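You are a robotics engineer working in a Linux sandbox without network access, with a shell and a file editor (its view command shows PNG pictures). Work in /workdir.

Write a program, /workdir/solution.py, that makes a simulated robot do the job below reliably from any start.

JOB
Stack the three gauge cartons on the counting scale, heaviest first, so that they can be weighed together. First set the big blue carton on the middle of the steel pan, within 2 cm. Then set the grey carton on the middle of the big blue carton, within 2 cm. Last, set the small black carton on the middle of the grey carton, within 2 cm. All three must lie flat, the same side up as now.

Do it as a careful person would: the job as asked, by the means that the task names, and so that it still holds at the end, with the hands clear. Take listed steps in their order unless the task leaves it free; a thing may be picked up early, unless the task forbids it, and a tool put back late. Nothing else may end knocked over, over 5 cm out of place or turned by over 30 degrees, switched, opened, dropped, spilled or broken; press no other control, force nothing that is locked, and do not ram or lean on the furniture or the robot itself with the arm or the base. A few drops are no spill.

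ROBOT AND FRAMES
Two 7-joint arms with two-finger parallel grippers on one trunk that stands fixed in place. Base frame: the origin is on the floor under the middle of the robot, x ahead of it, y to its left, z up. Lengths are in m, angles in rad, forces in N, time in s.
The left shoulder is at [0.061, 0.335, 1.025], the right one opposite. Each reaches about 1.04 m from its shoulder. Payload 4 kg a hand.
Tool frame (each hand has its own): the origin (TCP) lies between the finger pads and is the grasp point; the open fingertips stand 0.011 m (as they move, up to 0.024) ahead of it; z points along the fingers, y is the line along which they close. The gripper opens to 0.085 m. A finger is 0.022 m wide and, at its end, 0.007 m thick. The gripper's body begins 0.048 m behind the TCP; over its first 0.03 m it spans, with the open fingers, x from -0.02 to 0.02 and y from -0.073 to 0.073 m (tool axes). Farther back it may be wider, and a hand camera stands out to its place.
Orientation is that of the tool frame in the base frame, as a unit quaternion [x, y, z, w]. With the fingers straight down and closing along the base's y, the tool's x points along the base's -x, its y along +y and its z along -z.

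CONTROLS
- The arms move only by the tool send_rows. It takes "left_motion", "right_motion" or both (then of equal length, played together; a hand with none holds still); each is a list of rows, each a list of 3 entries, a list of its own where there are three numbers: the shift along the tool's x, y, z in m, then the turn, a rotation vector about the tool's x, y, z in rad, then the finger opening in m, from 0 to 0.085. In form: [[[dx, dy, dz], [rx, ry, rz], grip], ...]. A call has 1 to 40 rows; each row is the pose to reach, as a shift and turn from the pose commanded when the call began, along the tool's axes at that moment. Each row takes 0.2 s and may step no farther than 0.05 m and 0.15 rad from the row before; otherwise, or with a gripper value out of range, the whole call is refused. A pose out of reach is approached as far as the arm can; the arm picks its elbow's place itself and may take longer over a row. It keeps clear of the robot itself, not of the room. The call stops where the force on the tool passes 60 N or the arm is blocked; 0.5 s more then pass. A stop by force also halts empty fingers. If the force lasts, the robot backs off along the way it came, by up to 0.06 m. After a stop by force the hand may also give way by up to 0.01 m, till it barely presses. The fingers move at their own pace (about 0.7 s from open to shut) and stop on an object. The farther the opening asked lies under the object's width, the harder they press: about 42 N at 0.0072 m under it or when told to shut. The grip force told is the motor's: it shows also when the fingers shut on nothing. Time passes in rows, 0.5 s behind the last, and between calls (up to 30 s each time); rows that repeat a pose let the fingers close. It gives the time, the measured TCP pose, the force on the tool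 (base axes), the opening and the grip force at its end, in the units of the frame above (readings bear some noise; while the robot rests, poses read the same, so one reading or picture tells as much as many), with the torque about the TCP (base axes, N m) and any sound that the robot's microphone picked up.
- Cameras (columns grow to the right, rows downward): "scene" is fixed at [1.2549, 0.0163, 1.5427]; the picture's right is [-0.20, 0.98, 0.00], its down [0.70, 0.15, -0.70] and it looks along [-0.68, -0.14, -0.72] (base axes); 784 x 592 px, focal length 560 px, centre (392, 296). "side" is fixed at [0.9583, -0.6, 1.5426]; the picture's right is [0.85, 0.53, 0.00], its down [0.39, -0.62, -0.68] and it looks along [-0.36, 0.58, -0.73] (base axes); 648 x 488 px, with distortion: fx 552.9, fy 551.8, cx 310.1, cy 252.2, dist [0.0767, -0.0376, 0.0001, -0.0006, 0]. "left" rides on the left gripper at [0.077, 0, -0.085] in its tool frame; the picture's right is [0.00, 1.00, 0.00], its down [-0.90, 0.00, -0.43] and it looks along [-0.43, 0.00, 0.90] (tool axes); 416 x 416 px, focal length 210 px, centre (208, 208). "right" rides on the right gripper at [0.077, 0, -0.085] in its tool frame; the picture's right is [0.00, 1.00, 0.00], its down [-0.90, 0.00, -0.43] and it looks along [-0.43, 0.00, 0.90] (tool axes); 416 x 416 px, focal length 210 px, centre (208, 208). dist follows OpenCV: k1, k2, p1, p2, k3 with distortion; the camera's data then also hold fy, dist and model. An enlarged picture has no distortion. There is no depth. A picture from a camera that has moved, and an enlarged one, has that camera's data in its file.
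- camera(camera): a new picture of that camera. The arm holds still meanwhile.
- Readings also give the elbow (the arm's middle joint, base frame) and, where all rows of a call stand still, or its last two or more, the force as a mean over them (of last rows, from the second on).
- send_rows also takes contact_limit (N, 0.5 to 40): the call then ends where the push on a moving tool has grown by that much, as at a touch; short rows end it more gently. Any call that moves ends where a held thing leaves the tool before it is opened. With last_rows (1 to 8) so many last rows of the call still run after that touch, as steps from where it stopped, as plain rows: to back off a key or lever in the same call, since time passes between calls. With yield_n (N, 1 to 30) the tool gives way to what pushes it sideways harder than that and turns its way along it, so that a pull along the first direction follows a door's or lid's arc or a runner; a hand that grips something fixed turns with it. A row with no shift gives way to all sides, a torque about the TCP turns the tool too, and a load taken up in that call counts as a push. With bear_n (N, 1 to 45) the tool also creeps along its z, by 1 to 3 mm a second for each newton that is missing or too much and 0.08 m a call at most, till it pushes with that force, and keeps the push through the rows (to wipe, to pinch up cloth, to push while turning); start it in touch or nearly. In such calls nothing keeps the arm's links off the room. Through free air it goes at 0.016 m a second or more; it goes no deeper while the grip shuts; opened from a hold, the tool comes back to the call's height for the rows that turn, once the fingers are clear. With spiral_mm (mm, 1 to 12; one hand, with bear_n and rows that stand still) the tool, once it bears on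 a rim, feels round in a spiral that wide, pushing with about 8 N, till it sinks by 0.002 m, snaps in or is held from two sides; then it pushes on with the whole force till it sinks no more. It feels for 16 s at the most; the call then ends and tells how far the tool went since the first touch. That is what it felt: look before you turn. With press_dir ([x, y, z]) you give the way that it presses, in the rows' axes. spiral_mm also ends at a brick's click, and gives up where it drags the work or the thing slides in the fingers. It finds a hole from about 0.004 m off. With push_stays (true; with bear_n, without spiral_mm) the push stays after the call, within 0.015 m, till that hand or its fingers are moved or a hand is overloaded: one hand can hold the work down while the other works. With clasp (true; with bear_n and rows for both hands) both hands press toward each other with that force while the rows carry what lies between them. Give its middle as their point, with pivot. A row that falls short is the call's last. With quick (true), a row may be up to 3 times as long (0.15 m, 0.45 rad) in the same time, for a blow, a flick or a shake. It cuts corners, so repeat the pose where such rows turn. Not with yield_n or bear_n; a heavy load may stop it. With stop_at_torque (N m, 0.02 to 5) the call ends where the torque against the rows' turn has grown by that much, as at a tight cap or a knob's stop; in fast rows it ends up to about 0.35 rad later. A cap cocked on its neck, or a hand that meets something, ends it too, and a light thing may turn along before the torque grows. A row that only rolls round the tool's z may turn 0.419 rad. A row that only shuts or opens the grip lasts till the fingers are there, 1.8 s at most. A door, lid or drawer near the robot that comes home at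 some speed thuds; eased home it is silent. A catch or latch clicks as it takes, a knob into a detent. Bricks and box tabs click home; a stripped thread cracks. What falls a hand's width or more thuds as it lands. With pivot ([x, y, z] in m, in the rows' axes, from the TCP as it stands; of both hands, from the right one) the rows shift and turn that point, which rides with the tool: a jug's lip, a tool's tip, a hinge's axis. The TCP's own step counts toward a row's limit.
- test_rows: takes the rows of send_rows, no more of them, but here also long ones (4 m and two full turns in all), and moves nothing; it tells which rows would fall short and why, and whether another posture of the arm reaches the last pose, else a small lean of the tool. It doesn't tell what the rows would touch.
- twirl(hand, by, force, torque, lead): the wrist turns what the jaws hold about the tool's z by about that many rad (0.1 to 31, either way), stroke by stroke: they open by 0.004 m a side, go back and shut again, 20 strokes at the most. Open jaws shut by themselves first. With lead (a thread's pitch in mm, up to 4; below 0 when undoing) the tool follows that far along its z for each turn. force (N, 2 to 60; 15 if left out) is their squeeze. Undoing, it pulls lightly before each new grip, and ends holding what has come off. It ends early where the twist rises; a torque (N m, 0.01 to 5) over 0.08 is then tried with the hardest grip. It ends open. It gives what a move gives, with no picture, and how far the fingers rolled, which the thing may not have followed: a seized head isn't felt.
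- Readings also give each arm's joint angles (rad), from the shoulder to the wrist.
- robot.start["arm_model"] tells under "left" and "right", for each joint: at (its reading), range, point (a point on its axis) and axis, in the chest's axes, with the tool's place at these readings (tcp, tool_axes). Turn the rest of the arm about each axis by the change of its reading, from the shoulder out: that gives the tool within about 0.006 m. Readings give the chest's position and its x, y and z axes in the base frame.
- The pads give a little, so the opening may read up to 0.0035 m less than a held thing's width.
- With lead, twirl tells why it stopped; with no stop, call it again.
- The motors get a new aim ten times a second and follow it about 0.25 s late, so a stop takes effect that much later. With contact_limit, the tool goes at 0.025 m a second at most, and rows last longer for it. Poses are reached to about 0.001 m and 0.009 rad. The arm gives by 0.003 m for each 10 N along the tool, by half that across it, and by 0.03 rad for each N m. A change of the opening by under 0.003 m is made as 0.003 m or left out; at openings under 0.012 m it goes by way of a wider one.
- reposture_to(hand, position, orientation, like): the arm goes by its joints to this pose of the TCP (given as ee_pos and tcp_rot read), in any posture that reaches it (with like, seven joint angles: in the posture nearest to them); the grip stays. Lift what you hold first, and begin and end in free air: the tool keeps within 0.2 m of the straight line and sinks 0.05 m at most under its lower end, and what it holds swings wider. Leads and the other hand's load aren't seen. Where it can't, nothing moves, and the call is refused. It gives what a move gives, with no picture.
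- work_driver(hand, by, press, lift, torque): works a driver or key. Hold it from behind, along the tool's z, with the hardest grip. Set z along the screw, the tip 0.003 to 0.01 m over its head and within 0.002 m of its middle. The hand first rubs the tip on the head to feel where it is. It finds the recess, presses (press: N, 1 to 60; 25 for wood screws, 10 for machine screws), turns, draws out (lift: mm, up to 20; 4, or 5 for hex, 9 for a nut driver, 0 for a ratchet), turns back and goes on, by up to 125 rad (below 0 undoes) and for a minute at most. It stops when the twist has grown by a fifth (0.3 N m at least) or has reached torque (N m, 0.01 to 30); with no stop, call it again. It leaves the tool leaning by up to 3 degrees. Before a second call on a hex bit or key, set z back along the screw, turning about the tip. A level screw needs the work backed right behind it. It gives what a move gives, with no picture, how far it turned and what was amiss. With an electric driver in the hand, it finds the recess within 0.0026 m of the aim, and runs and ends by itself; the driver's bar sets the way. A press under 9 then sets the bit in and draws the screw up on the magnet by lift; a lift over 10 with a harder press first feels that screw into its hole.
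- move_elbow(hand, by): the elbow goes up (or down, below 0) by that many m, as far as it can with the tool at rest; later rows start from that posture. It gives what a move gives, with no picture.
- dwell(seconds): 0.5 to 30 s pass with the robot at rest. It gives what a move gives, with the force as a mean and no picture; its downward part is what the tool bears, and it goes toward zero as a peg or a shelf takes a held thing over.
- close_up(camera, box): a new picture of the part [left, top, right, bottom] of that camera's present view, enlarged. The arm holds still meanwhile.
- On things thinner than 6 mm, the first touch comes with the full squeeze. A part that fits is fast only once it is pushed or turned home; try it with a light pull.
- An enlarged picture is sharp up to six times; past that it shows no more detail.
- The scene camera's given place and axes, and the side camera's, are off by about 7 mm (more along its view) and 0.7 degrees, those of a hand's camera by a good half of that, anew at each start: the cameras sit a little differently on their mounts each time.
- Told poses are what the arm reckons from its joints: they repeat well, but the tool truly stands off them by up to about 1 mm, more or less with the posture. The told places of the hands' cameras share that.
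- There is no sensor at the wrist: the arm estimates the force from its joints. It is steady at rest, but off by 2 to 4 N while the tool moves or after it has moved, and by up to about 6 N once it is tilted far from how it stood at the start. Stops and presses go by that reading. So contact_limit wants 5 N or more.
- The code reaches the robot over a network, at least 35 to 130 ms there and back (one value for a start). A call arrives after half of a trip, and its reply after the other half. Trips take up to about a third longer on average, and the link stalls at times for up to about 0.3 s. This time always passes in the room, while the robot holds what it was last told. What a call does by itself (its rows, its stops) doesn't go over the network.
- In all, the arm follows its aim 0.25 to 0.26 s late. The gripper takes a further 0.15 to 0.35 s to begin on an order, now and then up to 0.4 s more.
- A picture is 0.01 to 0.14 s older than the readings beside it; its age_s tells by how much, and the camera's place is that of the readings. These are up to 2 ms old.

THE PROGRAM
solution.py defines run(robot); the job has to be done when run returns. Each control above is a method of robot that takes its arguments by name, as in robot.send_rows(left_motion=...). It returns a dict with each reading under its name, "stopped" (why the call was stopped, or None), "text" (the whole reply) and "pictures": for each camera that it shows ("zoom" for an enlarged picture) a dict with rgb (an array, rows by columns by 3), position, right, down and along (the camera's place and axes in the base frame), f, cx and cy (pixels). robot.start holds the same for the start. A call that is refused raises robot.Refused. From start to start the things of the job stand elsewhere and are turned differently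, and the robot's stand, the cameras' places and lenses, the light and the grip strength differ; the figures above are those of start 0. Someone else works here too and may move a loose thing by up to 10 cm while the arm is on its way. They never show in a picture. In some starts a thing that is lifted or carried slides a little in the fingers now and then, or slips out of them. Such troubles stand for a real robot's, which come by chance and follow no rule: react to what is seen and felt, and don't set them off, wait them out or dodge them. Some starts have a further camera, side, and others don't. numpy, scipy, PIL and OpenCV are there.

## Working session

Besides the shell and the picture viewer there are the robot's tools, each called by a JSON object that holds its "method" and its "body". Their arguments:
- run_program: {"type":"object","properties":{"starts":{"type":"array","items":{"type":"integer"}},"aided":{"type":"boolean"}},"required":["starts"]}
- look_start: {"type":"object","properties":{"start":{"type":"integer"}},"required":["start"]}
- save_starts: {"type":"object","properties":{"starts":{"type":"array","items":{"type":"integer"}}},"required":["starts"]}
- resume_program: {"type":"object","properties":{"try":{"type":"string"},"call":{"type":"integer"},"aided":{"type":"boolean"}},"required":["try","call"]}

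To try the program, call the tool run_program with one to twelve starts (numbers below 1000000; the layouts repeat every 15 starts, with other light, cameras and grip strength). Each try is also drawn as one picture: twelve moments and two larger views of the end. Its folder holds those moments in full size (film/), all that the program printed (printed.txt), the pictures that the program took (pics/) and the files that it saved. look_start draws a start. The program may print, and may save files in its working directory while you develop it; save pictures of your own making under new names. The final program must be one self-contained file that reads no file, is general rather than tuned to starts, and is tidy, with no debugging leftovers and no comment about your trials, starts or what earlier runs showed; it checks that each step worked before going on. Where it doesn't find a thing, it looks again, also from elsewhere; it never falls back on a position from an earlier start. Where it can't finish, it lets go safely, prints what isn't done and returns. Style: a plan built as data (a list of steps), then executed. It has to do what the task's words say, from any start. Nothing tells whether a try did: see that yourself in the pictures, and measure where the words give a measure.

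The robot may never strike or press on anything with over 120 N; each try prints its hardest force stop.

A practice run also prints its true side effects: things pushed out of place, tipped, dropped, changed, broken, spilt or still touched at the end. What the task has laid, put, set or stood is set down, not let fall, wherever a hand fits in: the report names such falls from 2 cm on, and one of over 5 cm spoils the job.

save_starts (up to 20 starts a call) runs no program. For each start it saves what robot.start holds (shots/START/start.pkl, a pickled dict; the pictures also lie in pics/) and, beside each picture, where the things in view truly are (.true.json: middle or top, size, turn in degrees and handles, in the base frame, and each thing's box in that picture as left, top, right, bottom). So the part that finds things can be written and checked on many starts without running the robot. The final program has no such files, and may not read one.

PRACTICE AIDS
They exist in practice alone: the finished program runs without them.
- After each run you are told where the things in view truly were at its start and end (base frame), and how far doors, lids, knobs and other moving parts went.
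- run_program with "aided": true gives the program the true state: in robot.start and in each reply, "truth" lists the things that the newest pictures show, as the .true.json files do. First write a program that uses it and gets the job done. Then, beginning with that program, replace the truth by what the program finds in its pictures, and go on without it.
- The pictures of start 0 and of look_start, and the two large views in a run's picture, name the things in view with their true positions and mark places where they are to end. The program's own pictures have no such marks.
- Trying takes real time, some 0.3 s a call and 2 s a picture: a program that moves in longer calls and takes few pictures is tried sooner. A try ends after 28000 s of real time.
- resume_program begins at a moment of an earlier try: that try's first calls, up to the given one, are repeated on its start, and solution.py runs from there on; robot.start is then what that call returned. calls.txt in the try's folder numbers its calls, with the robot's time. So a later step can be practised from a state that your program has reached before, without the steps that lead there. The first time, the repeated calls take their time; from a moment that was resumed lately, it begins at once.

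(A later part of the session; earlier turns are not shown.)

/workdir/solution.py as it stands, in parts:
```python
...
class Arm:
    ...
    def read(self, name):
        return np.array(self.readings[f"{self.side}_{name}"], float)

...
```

{"method": "run_program", "body": {"starts": [250,251,252,253,254,255,256,257,258,259,260,261]}}

```text
start 250: the program ran to its end; ended at 259 s after 154 calls; force stops 0; side effects: none; picture: runs/033_start250/film.png
truly, at the start (base frame, m): gauge carton middle [0.51, 0.11, 0.822], turned -45.0 degrees; counting scale pan top [0.849, 0.17, 0.888], turned -45.0 degrees; gauge carton middle [0.546, -0.042, 0.817], turned -45.0 degrees; gauge carton middle [0.688, -0.09, 0.809], turned -45.0 degrees; counting scale tare button middle [0.639, 0.087, 0.847], slid to -0.0 (shut 0.0, open 0.003); counting scale one piece button middle [0.688, 0.037, 0.847], slid to -0.0 (shut 0.0, open 0.003); counting scale power switch middle [0.753, -0.039, 0.845], turned to 0.0 degrees (shut 0.0, open 70.0); large hex nut middle [0.781, -0.182, 0.812], turned -70.0 degrees
truly, at the end (base frame, m): gauge carton middle [0.845, 0.165, 0.909], turned -50.0 degrees; counting scale pan top [0.849, 0.17, 0.887], turned -45.0 degrees; gauge carton middle [0.848, 0.166, 0.949], turned -50.0 degrees; gauge carton middle [0.847, 0.164, 0.975], turned -48.0 degrees
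truly, parts that move: counting scale tare button slides from 0 (shut) to 3 (open) mm: -0 at the start, -0 to -0 on the way, -0 at the end; counting scale one piece button slides from 0 (shut) to 3 (open) mm: -0 at the start, -0 to -0 on the way, -0 at the end; counting scale power switch turns from 0 (shut) to 70 (open) degrees: 0 at the start, 0 to 0 on the way, 0 at the end; scale pan slides from -2 (shut) to 6 (open) mm: -0 at the start, -0 to 1.5 on the way, 1.2 at the end; first sorting bench top drawer slides from 0 (shut) to 380 (open) mm: 0 at the start, 0 to 0 on the way, 0 at the end

start 251: the program ran to its end; ended at 240 s after 144 calls; force stops 0; side effects: none; picture: runs/033_start251/film.png
truly, at the start (base frame, m): gauge carton middle [0.537, -0.086, 0.822], turned -45.0 degrees; counting scale pan top [0.813, 0.064, 0.888], turned -45.0 degrees; gauge carton middle [0.542, -0.198, 0.817], turned -45.0 degrees; gauge carton middle [0.779, -0.21, 0.811], turned -45.0 degrees; counting scale tare button middle [0.603, -0.019, 0.847], slid to -0.0 (shut 0.0, open 0.003); counting scale one piece button middle [0.653, -0.069, 0.847], slid to -0.0 (shut 0.0, open 0.003); counting scale power switch middle [0.718, -0.145, 0.845], turned to 0.0 degrees (shut 0.0, open 70.0); scale pan middle [0.813, 0.064, 0.883], slid to -0.0 (shut -0.002, open 0.006)
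truly, at the end (base frame, m): gauge carton middle [0.81, 0.058, 0.909], turned -45.0 degrees; counting scale pan top [0.813, 0.064, 0.887], turned -45.0 degrees; gauge carton middle [0.814, 0.059, 0.949], turned -44.0 degrees; gauge carton middle [0.812, 0.059, 0.975], turned -43.0 degrees
truly, parts that move: counting scale tare button slides from 0 (shut) to 3 (open) mm: -0 at the start, -0 to -0 on the way, -0 at the end; counting scale one piece button slides from 0 (shut) to 3 (open) mm: -0 at the start, -0 to -0 on the way, -0 at the end; counting scale power switch turns from 0 (shut) to 70 (open) degrees: 0 at the start, 0 to 0 on the way, 0 at the end; scale pan slides from -2 (shut) to 6 (open) mm: -0 at the start, -0 to 1.6 on the way, 1.2 at the end; first sorting bench top drawer slides from 0 (shut) to 380 (open) mm: 0 at the start, 0 to 0 on the way, 0 at the end; first sorting bench middle drawer slides from 0 (shut) to 380 (open) mm: 0 at the start, 0 to 0 on the way, 0 at the end
set the blue carton on the pan: the right arm did not arrive (stopped in row 4 (right hand): the held thing left the tool; the commanded pose is now the measured one)

start 252: the program ran to its end; ended at 231 s after 151 calls; force stops 0; side effects: none; picture: runs/033_start252/film.png
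truly, at the start (base frame, m): gauge carton middle [0.563, -0.1, 0.822], turned -45.0 degrees; counting scale pan top [0.849, 0.028, 0.888], turned -45.0 degrees; gauge carton middle [0.655, -0.192, 0.817], turned -45.0 degrees; gauge carton middle [0.808, -0.266, 0.809], turned -45.0 degrees; counting scale tare button middle [0.639, -0.054, 0.847], slid to -0.0 (shut 0.0, open 0.003); counting scale one piece button middle [0.688, -0.104, 0.847], slid to -0.0 (shut 0.0, open 0.003)
truly, at the end (base frame, m): gauge carton middle [0.845, 0.023, 0.909], turned -45.0 degrees; counting scale pan top [0.849, 0.028, 0.887], turned -45.0 degrees; gauge carton middle [0.85, 0.025, 0.949], turned -44.0 degrees; gauge carton middle [0.848, 0.024, 0.975], turned -45.0 degrees
truly, parts that move: counting scale tare button slides from 0 (shut) to 3 (open) mm: -0 at the start, -0 to -0 on the way, -0 at the end; counting scale one piece button slides from 0 (shut) to 3 (open) mm: -0 at the start, -0 to -0 on the way, -0 at the end; counting scale power switch turns from 0 (shut) to 70 (open) degrees: 0 at the start, 0 to 0 on the way, 0 at the end; scale pan slides from -2 (shut) to 6 (open) mm: -0 at the start, -0 to 1.6 on the way, 1.2 at the end; first sorting bench top drawer slides from 0 (shut) to 380 (open) mm: 0 at the start, 0 to 0 on the way, 0 at the end; first sorting bench middle drawer slides from 0 (shut) to 380 (open) mm: 0 at the start, 0 to 0 on the way, 0 at the end
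set the grey carton on the blue one: the right arm did not arrive (stopped in row 5 (right hand): the held thing left the tool; the commanded pose is now the measured one)
set the grey carton on the blue one: the grey carton is no longer where it was

start 253: the program ran to its end; ended at 265 s after 164 calls; force stops 0; side effects: none; picture: runs/033_start253/film.png
truly, at the start (base frame, m): gauge carton middle [0.544, 0.01, 0.822], turned -45.0 degrees; counting scale pan top [0.848, 0.099, 0.888], turned -45.0 degrees; gauge carton middle [0.644, -0.073, 0.817], turned -45.0 degrees; gauge carton middle [0.682, -0.228, 0.809], turned -45.0 degrees; counting scale tare button middle [0.639, 0.017, 0.847], slid to -0.0 (shut 0.0, open 0.003); counting scale one piece button middle [0.688, -0.033, 0.847], slid to -0.0 (shut 0.0, open 0.003)
truly, at the end (base frame, m): gauge carton middle [0.843, 0.098, 0.909], turned -59.0 degrees; counting scale pan top [0.848, 0.099, 0.887], turned -45.0 degrees; gauge carton middle [0.848, 0.1, 0.949], turned -59.0 degrees; gauge carton middle [0.848, 0.1, 0.975], turned -59.0 degrees
truly, parts that move: counting scale tare button slides from 0 (shut) to 3 (open) mm: -0 at the start, -0 to -0 on the way, -0 at the end; counting scale one piece button slides from 0 (shut) to 3 (open) mm: -0 at the start, -0 to -0 on the way, -0 at the end; counting scale power switch turns from 0 (shut) to 70 (open) degrees: 0 at the start, 0 to 0 on the way, 0 at the end; scale pan slides from -2 (shut) to 6 (open) mm: -0 at the start, -0 to 1.6 on the way, 1.2 at the end; first sorting bench top drawer slides from 0 (shut) to 380 (open) mm: 0 at the start, 0 to 0 on the way, 0 at the end; first sorting bench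 middle drawer slides from 0 (shut) to 380 (open) mm: 0 at the start, 0 to 0 on the way, 0 at the end
set the blue carton on the pan: the blue carton is no longer where it was

start 254: the program ran to its end; ended at 294 s after 194 calls; force stops 0; side effects: none; picture: runs/033_start254/film.png
truly, at the start (base frame, m): gauge carton middle [0.6, -0.174, 0.822], turned -45.0 degrees; counting scale pan top [0.884, 0.064, 0.888], turned -45.0 degrees; gauge carton middle [0.658, -0.219, 0.817], turned -45.0 degrees; gauge carton middle [0.798, -0.296, 0.809], turned -45.0 degrees; counting scale tare button middle [0.674, -0.019, 0.847], slid to -0.0 (shut 0.0, open 0.003); counting scale one piece button middle [0.723, -0.069, 0.847], slid to -0.0 (shut 0.0, open 0.003)
truly, at the end (base frame, m): gauge carton middle [0.881, 0.063, 0.909], turned -85.0 degrees; counting scale pan top [0.884, 0.064, 0.887], turned -45.0 degrees; gauge carton middle [0.885, 0.062, 0.949], turned -74.0 degrees; gauge carton middle [0.884, 0.062, 0.975], turned -74.0 degrees
truly, parts that move: counting scale tare button slides from 0 (shut) to 3 (open) mm: -0 at the start, -0 to -0 on the way, -0 at the end; counting scale one piece button slides from 0 (shut) to 3 (open) mm: -0 at the start, -0 to -0 on the way, -0 at the end; counting scale power switch turns from 0 (shut) to 70 (open) degrees: 0 at the start, 0 to 0 on the way, 0 at the end; scale pan slides from -2 (shut) to 6 (open) mm: -0 at the start, -0 to 1.6 on the way, 1.2 at the end; first sorting bench top drawer slides from 0 (shut) to 380 (open) mm: 0 at the start, 0 to 0 on the way, 0 at the end; first sorting bench middle drawer slides from 0 (shut) to 380 (open) mm: 0 at the start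, 0 to 0 on the way, 0 at the end
set the grey carton on the blue one: the right arm did not arrive (stopped in row 4 (right hand): the held thing left the tool; the commanded pose is now the measured one)

start 255: the program ran to its end; ended at 316 s after 203 calls; force stops 0; side effects: none; picture: runs/033_start255/film.png
truly, at the start (base frame, m): gauge carton middle [0.525, -0.097, 0.822], turned -45.0 degrees; counting scale pan top [0.849, 0.029, 0.888], turned -45.0 degrees; gauge carton middle [0.632, -0.181, 0.817], turned -45.0 degrees; gauge carton middle [0.701, -0.372, 0.809], turned -45.0 degrees; counting scale tare button middle [0.639, -0.054, 0.847], slid to -0.0 (shut 0.0, open 0.003)
truly, at the end (base frame, m): gauge carton middle [0.844, 0.026, 0.909], turned -44.0 degrees; counting scale pan top [0.849, 0.029, 0.887], turned -45.0 degrees; gauge carton middle [0.848, 0.03, 0.949], turned -43.0 degrees; gauge carton middle [0.847, 0.029, 0.975], turned -43.0 degrees
truly, parts that move: counting scale tare button slides from 0 (shut) to 3 (open) mm: -0 at the start, -0 to -0 on the way, -0 at the end; counting scale one piece button slides from 0 (shut) to 3 (open) mm: -0 at the start, -0 to -0 on the way, -0 at the end; scale pan slides from -2 (shut) to 6 (open) mm: -0 at the start, -0 to 1.7 on the way, 1.2 at the end; counting scale power switch turns from 0 (shut) to 70 (open) degrees: 0 at the start, 0 to 0 on the way, 0 at the end; first sorting bench top drawer slides from 0 (shut) to 380 (open) mm: 0 at the start, 0 to 0 on the way, 0 at the end; first sorting bench middle drawer slides from 0 (shut) to 380 (open) mm: 0 at the start, 0 to 0 on the way, 0 at the end
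set the blue carton on the pan: the blue carton is no longer where it was
set the blue carton on the pan: the right arm did not arrive (stopped in row 4 (right hand): the held thing left the tool; the commanded pose is now the measured one)
set the blue carton on the pan: the right arm did not arrive (stopped in row 6 (right hand): the held thing left the tool; the commanded pose is now the measured one)
set the blue carton on the pan: the right arm did not arrive (stopped in row 5 (right hand): the held thing left the tool; the commanded pose is now the measured one)

start 256: the program ran to its end; ended at 238 s after 133 calls; force stops 0; side effects: none; picture: runs/033_start256/film.png
truly, at the start (base frame, m): gauge carton middle [0.374, -0.367, 0.822], turned -90.0 degrees; counting scale pan top [0.67, -0.53, 0.888], turned -90.0 degrees; gauge carton middle [0.376, -0.44, 0.817], turned -90.0 degrees; gauge carton middle [0.566, -0.719, 0.809], turned -90.0 degrees; counting scale one piece button middle [0.463, -0.51, 0.847], slid to -0.0 (shut 0.0, open 0.003); counting scale tare button middle [0.463, -0.44, 0.847], slid to -0.0 (shut 0.0, open 0.003); counting scale power switch middle [0.455, -0.61, 0.845], turned to 0.0 degrees (shut 0.0, open 70.0); scale pan middle [0.67, -0.53, 0.883], slid to -0.0 (shut -0.002, open 0.006); large hex nut middle [0.373, -0.799, 0.812], turned -115.0 degrees; large hex nut middle [0.443, -0.797, 0.812], turned -108.0 degrees
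truly, at the end (base frame, m): gauge carton middle [0.665, -0.53, 0.909], turned -90.0 degrees; counting scale pan top [0.67, -0.53, 0.887], turned -90.0 degrees; gauge carton middle [0.669, -0.53, 0.949], turned -89.0 degrees; gauge carton middle [0.669, -0.53, 0.975], turned -90.0 degrees; counting scale tare button middle [0.463, -0.44, 0.847], slid to -0.0 (shut 0.0, open 0.003); counting scale one piece button middle [0.463, -0.51, 0.847], slid to -0.0 (shut 0.0, open 0.003); counting scale power switch middle [0.455, -0.61, 0.845], turned to 0.0 degrees (shut 0.0, open 70.0)
truly, parts that move: counting scale one piece button slides from 0 (shut) to 3 (open) mm: -0 at the start, -0 to -0 on the way, -0 at the end; counting scale tare button slides from 0 (shut) to 3 (open) mm: -0 at the start, -0 to -0 on the way, -0 at the end; counting scale power switch turns from 0 (shut) to 70 (open) degrees: 0 at the start, 0 to 0 on the way, 0 at the end; scale pan slides from -2 (shut) to 6 (open) mm: -0 at the start, -0 to 1.7 on the way, 1.2 at the end; first sorting bench top drawer slides from 0 (shut) to 380 (open) mm: 0 at the start, 0 to 0 on the way, 0 at the end; first sorting bench middle drawer slides from 0 (shut) to 380 (open) mm: 0 at the start, 0 to 0 on the way, 0 at the end

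start 257: the program ran to its end; ended at 275 s after 155 calls; force stops 0; side effects: none; picture: runs/033_start257/film.png
truly, at the start (base frame, m): gauge carton middle [0.448, -0.098, 0.822], turned -45.0 degrees; counting scale pan top [0.778, 0.099, 0.888], turned -45.0 degrees; gauge carton middle [0.532, -0.156, 0.817], turned -45.0 degrees; gauge carton middle [0.73, -0.24, 0.809], turned -45.0 degrees; counting scale tare button middle [0.568, 0.016, 0.847], slid to -0.0 (shut 0.0, open 0.003); counting scale one piece button middle [0.617, -0.033, 0.847], slid to -0.0 (shut 0.0, open 0.003); scale pan middle [0.778, 0.099, 0.883], slid to -0.0 (shut -0.002, open 0.006); counting scale power switch middle [0.682, -0.11, 0.845], turned to 0.0 degrees (shut 0.0, open 70.0)
truly, at the end (base frame, m): gauge carton middle [0.774, 0.096, 0.909], turned -44.0 degrees; counting scale pan top [0.778, 0.099, 0.887], turned -45.0 degrees; gauge carton middle [0.779, 0.099, 0.949], turned -44.0 degrees; gauge carton middle [0.778, 0.099, 0.975], turned -44.0 degrees
truly, parts that move: counting scale tare button slides from 0 (shut) to 3 (open) mm: -0 at the start, -0 to -0 on the way, -0 at the end; counting scale one piece button slides from 0 (shut) to 3 (open) mm: -0 at the start, -0 to -0 on the way, -0 at the end; scale pan slides from -2 (shut) to 6 (open) mm: -0 at the start, -0 to 1.7 on the way, 1.2 at the end; counting scale power switch turns from 0 (shut) to 70 (open) degrees: 0 at the start, 0 to 0 on the way, 0 at the end; first sorting bench top drawer slides from 0 (shut) to 380 (open) mm: 0 at the start, 0 to 0 on the way, 0 at the end
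set the blue carton on the pan: the blue carton is no longer where it was
set the blue carton on the pan: the right arm did not arrive (stopped in row 4 (right hand): the held thing left the tool; the commanded pose is now the measured one)

start 258: the program ran to its end; ended at 196 s after 126 calls; force stops 0; side effects: none; picture: runs/033_start258/film.png
truly, at the start (base frame, m): gauge carton middle [0.514, 0.102, 0.824], turned -45.0 degrees; counting scale pan top [0.813, 0.134, 0.888], turned -45.0 degrees; gauge carton middle [0.508, -0.054, 0.817], turned -45.0 degrees; gauge carton middle [0.677, -0.083, 0.809], turned -45.0 degrees; counting scale tare button middle [0.603, 0.052, 0.847], slid to -0.0 (shut 0.0, open 0.003); counting scale one piece button middle [0.653, 0.002, 0.847], slid to -0.0 (shut 0.0, open 0.003)
truly, at the end (base frame, m): gauge carton middle [0.809, 0.129, 0.909], turned -45.0 degrees; counting scale pan top [0.813, 0.134, 0.887], turned -45.0 degrees; gauge carton middle [0.813, 0.132, 0.949], turned -44.0 degrees; gauge carton middle [0.812, 0.131, 0.975], turned -43.0 degrees
truly, parts that move: counting scale tare button slides from 0 (shut) to 3 (open) mm: -0 at the start, -0 to -0 on the way, -0 at the end; counting scale one piece button slides from 0 (shut) to 3 (open) mm: -0 at the start, -0 to -0 on the way, -0 at the end; counting scale power switch turns from 0 (shut) to 70 (open) degrees: 0 at the start, 0 to 0 on the way, 0 at the end; scale pan slides from -2 (shut) to 6 (open) mm: -0 at the start, -0 to 1.6 on the way, 1.2 at the end; first sorting bench top drawer slides from 0 (shut) to 380 (open) mm: 0 at the start, 0 to 0 on the way, 0 at the end
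set the grey carton on the blue one: the grey carton is no longer where it was

start 259: the program ran to its end; ended at 226 s after 129 calls; force stops 0; side effects: none; picture: runs/033_start259/film.png
truly, at the start (base frame, m): gauge carton middle [0.583, -0.094, 0.822], turned -45.0 degrees; counting scale pan top [0.884, 0.064, 0.888], turned -45.0 degrees; gauge carton middle [0.714, -0.174, 0.817], turned -45.0 degrees; gauge carton middle [0.74, -0.275, 0.809], turned -45.0 degrees; counting scale tare button middle [0.674, -0.019, 0.847], slid to -0.0 (shut 0.0, open 0.003); counting scale one piece button middle [0.723, -0.068, 0.847], slid to -0.0 (shut 0.0, open 0.003)
truly, at the end (base frame, m): gauge carton middle [0.879, 0.06, 0.909], turned -54.0 degrees; counting scale pan top [0.884, 0.064, 0.887], turned -45.0 degrees; gauge carton middle [0.884, 0.063, 0.949], turned -53.0 degrees; gauge carton middle [0.883, 0.062, 0.975], turned -54.0 degrees
truly, parts that move: counting scale tare button slides from 0 (shut) to 3 (open) mm: -0 at the start, -0 to -0 on the way, -0 at the end; counting scale one piece button slides from 0 (shut) to 3 (open) mm: -0 at the start, -0 to -0 on the way, -0 at the end; counting scale power switch turns from 0 (shut) to 70 (open) degrees: 0 at the start, 0 to 0 on the way, 0 at the end; scale pan slides from -2 (shut) to 6 (open) mm: -0 at the start, -0 to 1.6 on the way, 1.2 at the end; first sorting bench top drawer slides from 0 (shut) to 380 (open) mm: 0 at the start, 0 to 0 on the way, 0 at the end; first sorting bench middle drawer slides from 0 (shut) to 380 (open) mm: 0 at the start, 0 to 0 on the way, 0 at the end
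set the grey carton on the blue one: the grey carton is no longer where it was

start 260: the program ran to its end; ended at 223 s after 129 calls; force stops 0; side effects: none; picture: runs/033_start260/film.png
truly, at the start (base frame, m): gauge carton middle [0.664, 0.115, 0.824], turned -45.0 degrees; counting scale pan top [0.884, 0.064, 0.888], turned -45.0 degrees; gauge carton middle [0.661, -0.159, 0.817], turned -45.0 degrees; gauge carton middle [0.782, -0.195, 0.809], turned -45.0 degrees
truly, at the end (base frame, m): gauge carton middle [0.879, 0.061, 0.909], turned -55.0 degrees; counting scale pan top [0.884, 0.064, 0.887], turned -45.0 degrees; gauge carton middle [0.882, 0.063, 0.949], turned -54.0 degrees; gauge carton middle [0.882, 0.063, 0.975], turned -55.0 degrees
truly, parts that move: counting scale tare button slides from 0 (shut) to 3 (open) mm: -0 at the start, -0 to -0 on the way, -0 at the end; counting scale one piece button slides from 0 (shut) to 3 (open) mm: -0 at the start, -0 to -0 on the way, -0 at the end; counting scale power switch turns from 0 (shut) to 70 (open) degrees: 0 at the start, 0 to 0 on the way, 0 at the end; scale pan slides from -2 (shut) to 6 (open) mm: -0 at the start, -0 to 1.6 on the way, 1.2 at the end; first sorting bench top drawer slides from 0 (shut) to 380 (open) mm: 0 at the start, 0 to 0 on the way, 0 at the end; first sorting bench middle drawer slides from 0 (shut) to 380 (open) mm: 0 at the start, 0 to 0 on the way, 0 at the end

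start 261: the program ran to its end; ended at 298 s after 191 calls; force stops 0; side effects: none; picture: runs/033_start261/film.png
truly, at the start (base frame, m): gauge carton middle [0.505, -0.027, 0.822], turned -45.0 degrees; counting scale pan top [0.848, 0.099, 0.888], turned -45.0 degrees; gauge carton middle [0.646, -0.114, 0.817], turned -45.0 degrees; gauge carton middle [0.677, -0.196, 0.809], turned -45.0 degrees; counting scale tare button middle [0.639, 0.017, 0.847], slid to -0.0 (shut 0.0, open 0.003); counting scale one piece button middle [0.688, -0.033, 0.847], slid to -0.0 (shut 0.0, open 0.003)
truly, at the end (base frame, m): gauge carton middle [0.844, 0.096, 0.909], turned -60.0 degrees; counting scale pan top [0.848, 0.099, 0.887], turned -45.0 degrees; gauge carton middle [0.847, 0.098, 0.949], turned -59.0 degrees; gauge carton middle [0.847, 0.098, 0.975], turned -59.0 degrees
truly, parts that move: counting scale tare button slides from 0 (shut) to 3 (open) mm: -0 at the start, -0 to -0 on the way, -0 at the end; counting scale one piece button slides from 0 (shut) to 3 (open) mm: -0 at the start, -0 to -0 on the way, -0 at the end; counting scale power switch turns from 0 (shut) to 70 (open) degrees: 0 at the start, 0 to 0 on the way, 0 at the end; scale pan slides from -2 (shut) to 6 (open) mm: -0 at the start, -0 to 1.6 on the way, 1.2 at the end; first sorting bench top drawer slides from 0 (shut) to 380 (open) mm: 0 at the start, 0 to 0 on the way, 0 at the end; first sorting bench middle drawer slides from 0 (shut) to 380 (open) mm: 0 at the start, 0 to 0 on the way, 0 at the end
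set the grey carton on the blue one: the right arm did not arrive (stopped in row 5 (right hand): the held thing left the tool; the commanded pose is now the measured one)
set the black carton on the grey one: the right arm did not arrive (stopped in row 6 (right hand): the held thing left the tool; the commanded pose is now the measured one)
```

```bash
cd /workdir && md5sum solution.py good_v4.py && python3 -c "import ast;ast.parse(open('solution.py').read());print('ok')" && wc -l solution.py && grep -n -i -E "truth|open\(|pickle|debug|imwrite|\.save\(|start [0-9]|trial" solution.py; ls runs | tail -14; ls runs/033_start255
```

```text
d2fbcabf83be54344e28e292196df8b6  solution.py
d2fbcabf83be54344e28e292196df8b6  good_v4.py
ok
1684 solution.py
501:    def residuals(trial):
502:        step = trial * doubt
509:                               for m in misfits] + [trial])
540:    def pose_for(trial):
541:        return guess @ frame(0.005 * trial[:3], trial[3:] * (0.1, 0.01, 0.02))
543:    def misfit(trial):
544:        return view.project(apply(pose_for(trial), points)) - 0.5 - found
546:    best = least_squares(lambda trial: np.append(misfit(trial), 0.3 * trial), np.zeros(6),
581:    def residuals(trial):
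582:        camera.error = trial * camera.doubt
583:        return np.concatenate([meeting(*pair)[0] / noise for noise, pair in pairs] + [trial])
032_start14
032_start7
033_start250
033_start251
033_start252
033_start253
033_start254
033_start255
033_start256
033_start257
033_start258
033_start259
033_start260
033_start261
calls.txt
film
film.png
pics
printed.txt
solution.py
```

View /workdir/runs/033_start255/film.png

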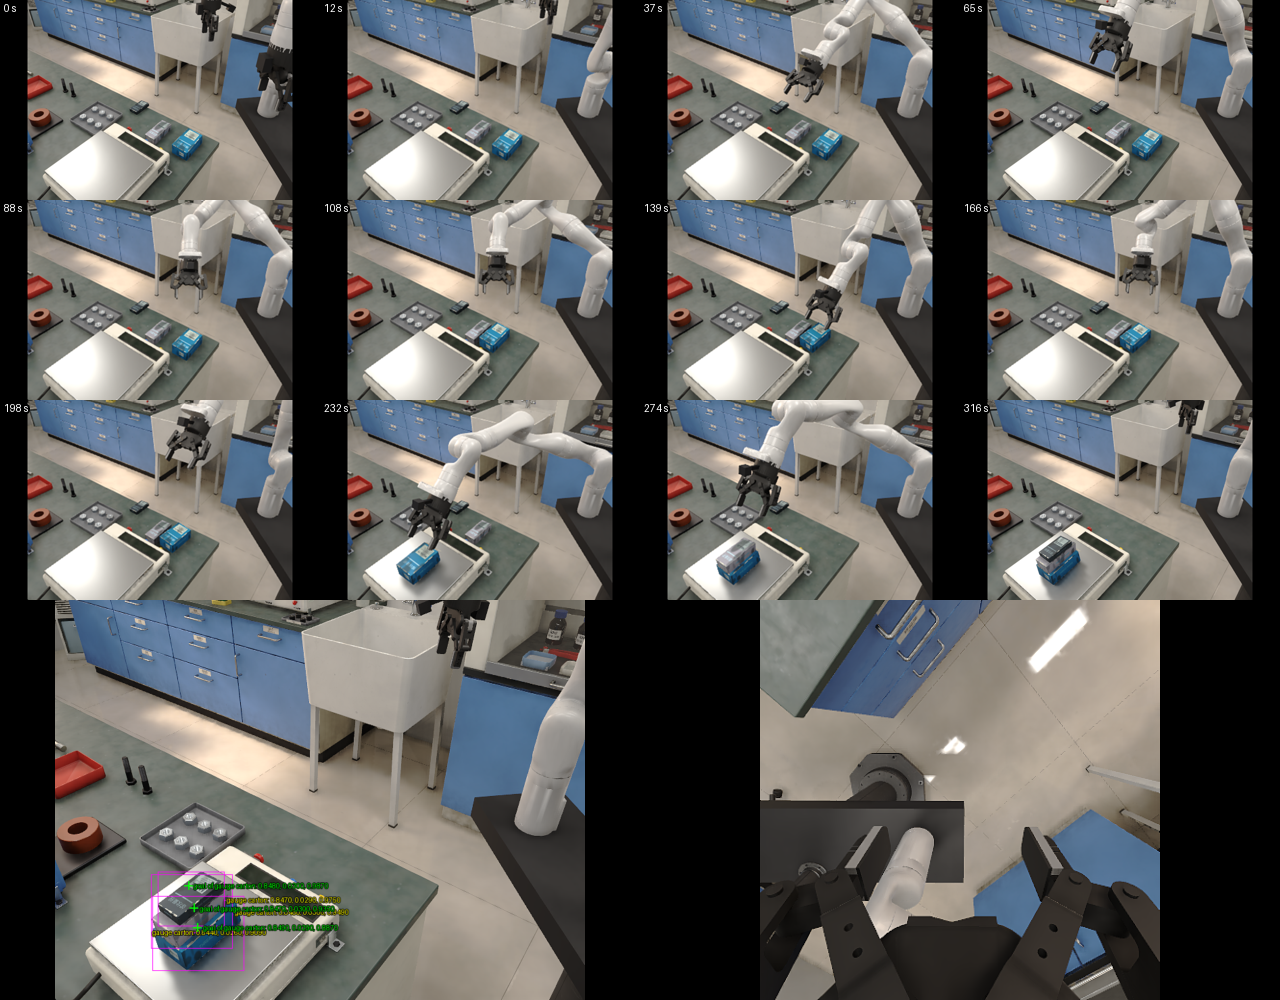

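```bash
cd /workdir && python3 - <<'E'
from PIL import Image, ImageDraw
import glob,os
W,H=392,296
sheet=Image.new('RGB',(W*4,H*3))
for i,s in enumerate(range(250,262)):
    fs=sorted(glob.glob(f'runs/033_start{s}/film/*'))
    if i==0: print(fs)
    im=Image.open(fs[-1]).convert('RGB').resize((W,H))
    ImageDraw.Draw(im).text((4,4),f'{s} {os.path.basename(fs[-1])}',fill=(255,255,0))
    sheet.paste(im,((i%4)*W,(i//4)*H))
sheet.save('ends_033.png')
E
for s in $(seq 250 261); do cmp -s solution.py runs/033_start$s/solution.py && echo -n "$s same | "; tail -1 runs/033_start$s/printed.txt; done
```

```text
['runs/033_start250/film/00_0s.png', 'runs/033_start250/film/01_14s.png', 'runs/033_start250/film/02_35s.png', 'runs/033_start250/film/03_72s.png', 'runs/033_start250/film/04_84s.png', 'runs/033_start250/film/05_109s.png', 'runs/033_start250/film/06_124s.png', 'runs/033_start250/film/07_148s.png', 'runs/033_start250/film/08_165s.png', 'runs/033_start250/film/09_197s.png', 'runs/033_start250/film/10_226s.png', 'runs/033_start250/film/11_259s.png']
250 same | 251 same | set the blue carton on the pan: the right arm did not arrive (stopped in row 4 (right hand): the held thing left the tool; the commanded pose is now the measured one)
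252 same | set the grey carton on the blue one: the grey carton is no longer where it was
253 same | set the blue carton on the pan: the blue carton is no longer where it was
254 same | set the grey carton on the blue one: the right arm did not arrive (stopped in row 4 (right hand): the held thing left the tool; the commanded pose is now the measured one)
255 same | set the blue carton on the pan: the right arm did not arrive (stopped in row 5 (right hand): the held thing left the tool; the commanded pose is now the measured one)
256 same | 257 same | set the blue carton on the pan: the right arm did not arrive (stopped in row 4 (right hand): the held thing left the tool; the commanded pose is now the measured one)
258 same | set the grey carton on the blue one: the grey carton is no longer where it was
259 same | set the grey carton on the blue one: the grey carton is no longer where it was
260 same | 261 same | set the black carton on the grey one: the right arm did not arrive (stopped in row 6 (right hand): the held thing left the tool; the commanded pose is now the measured one)
```

View /workdir/ends_033.png

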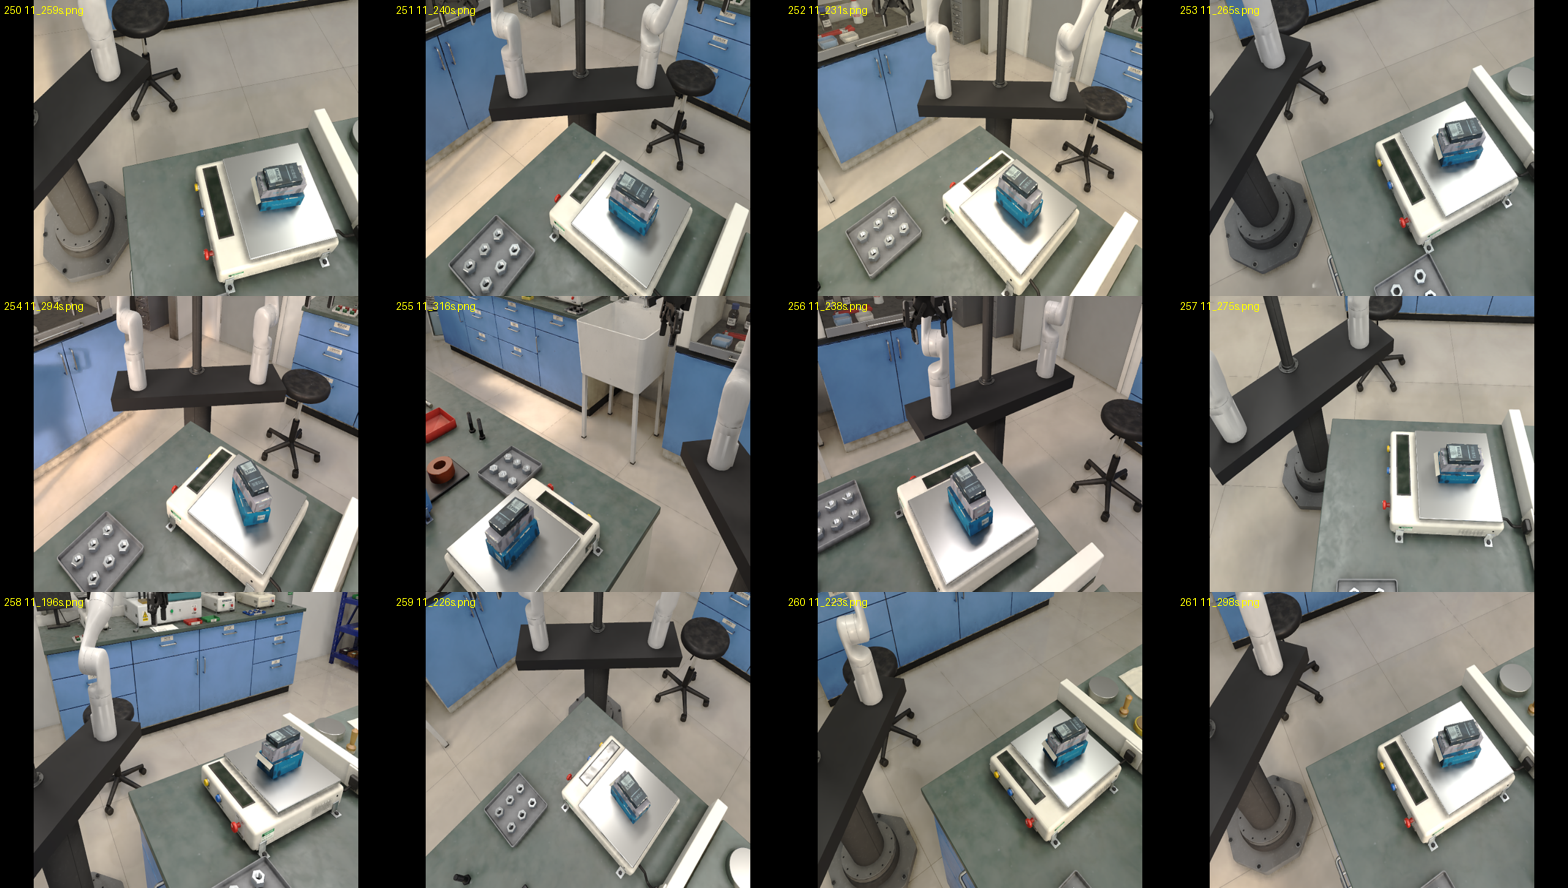

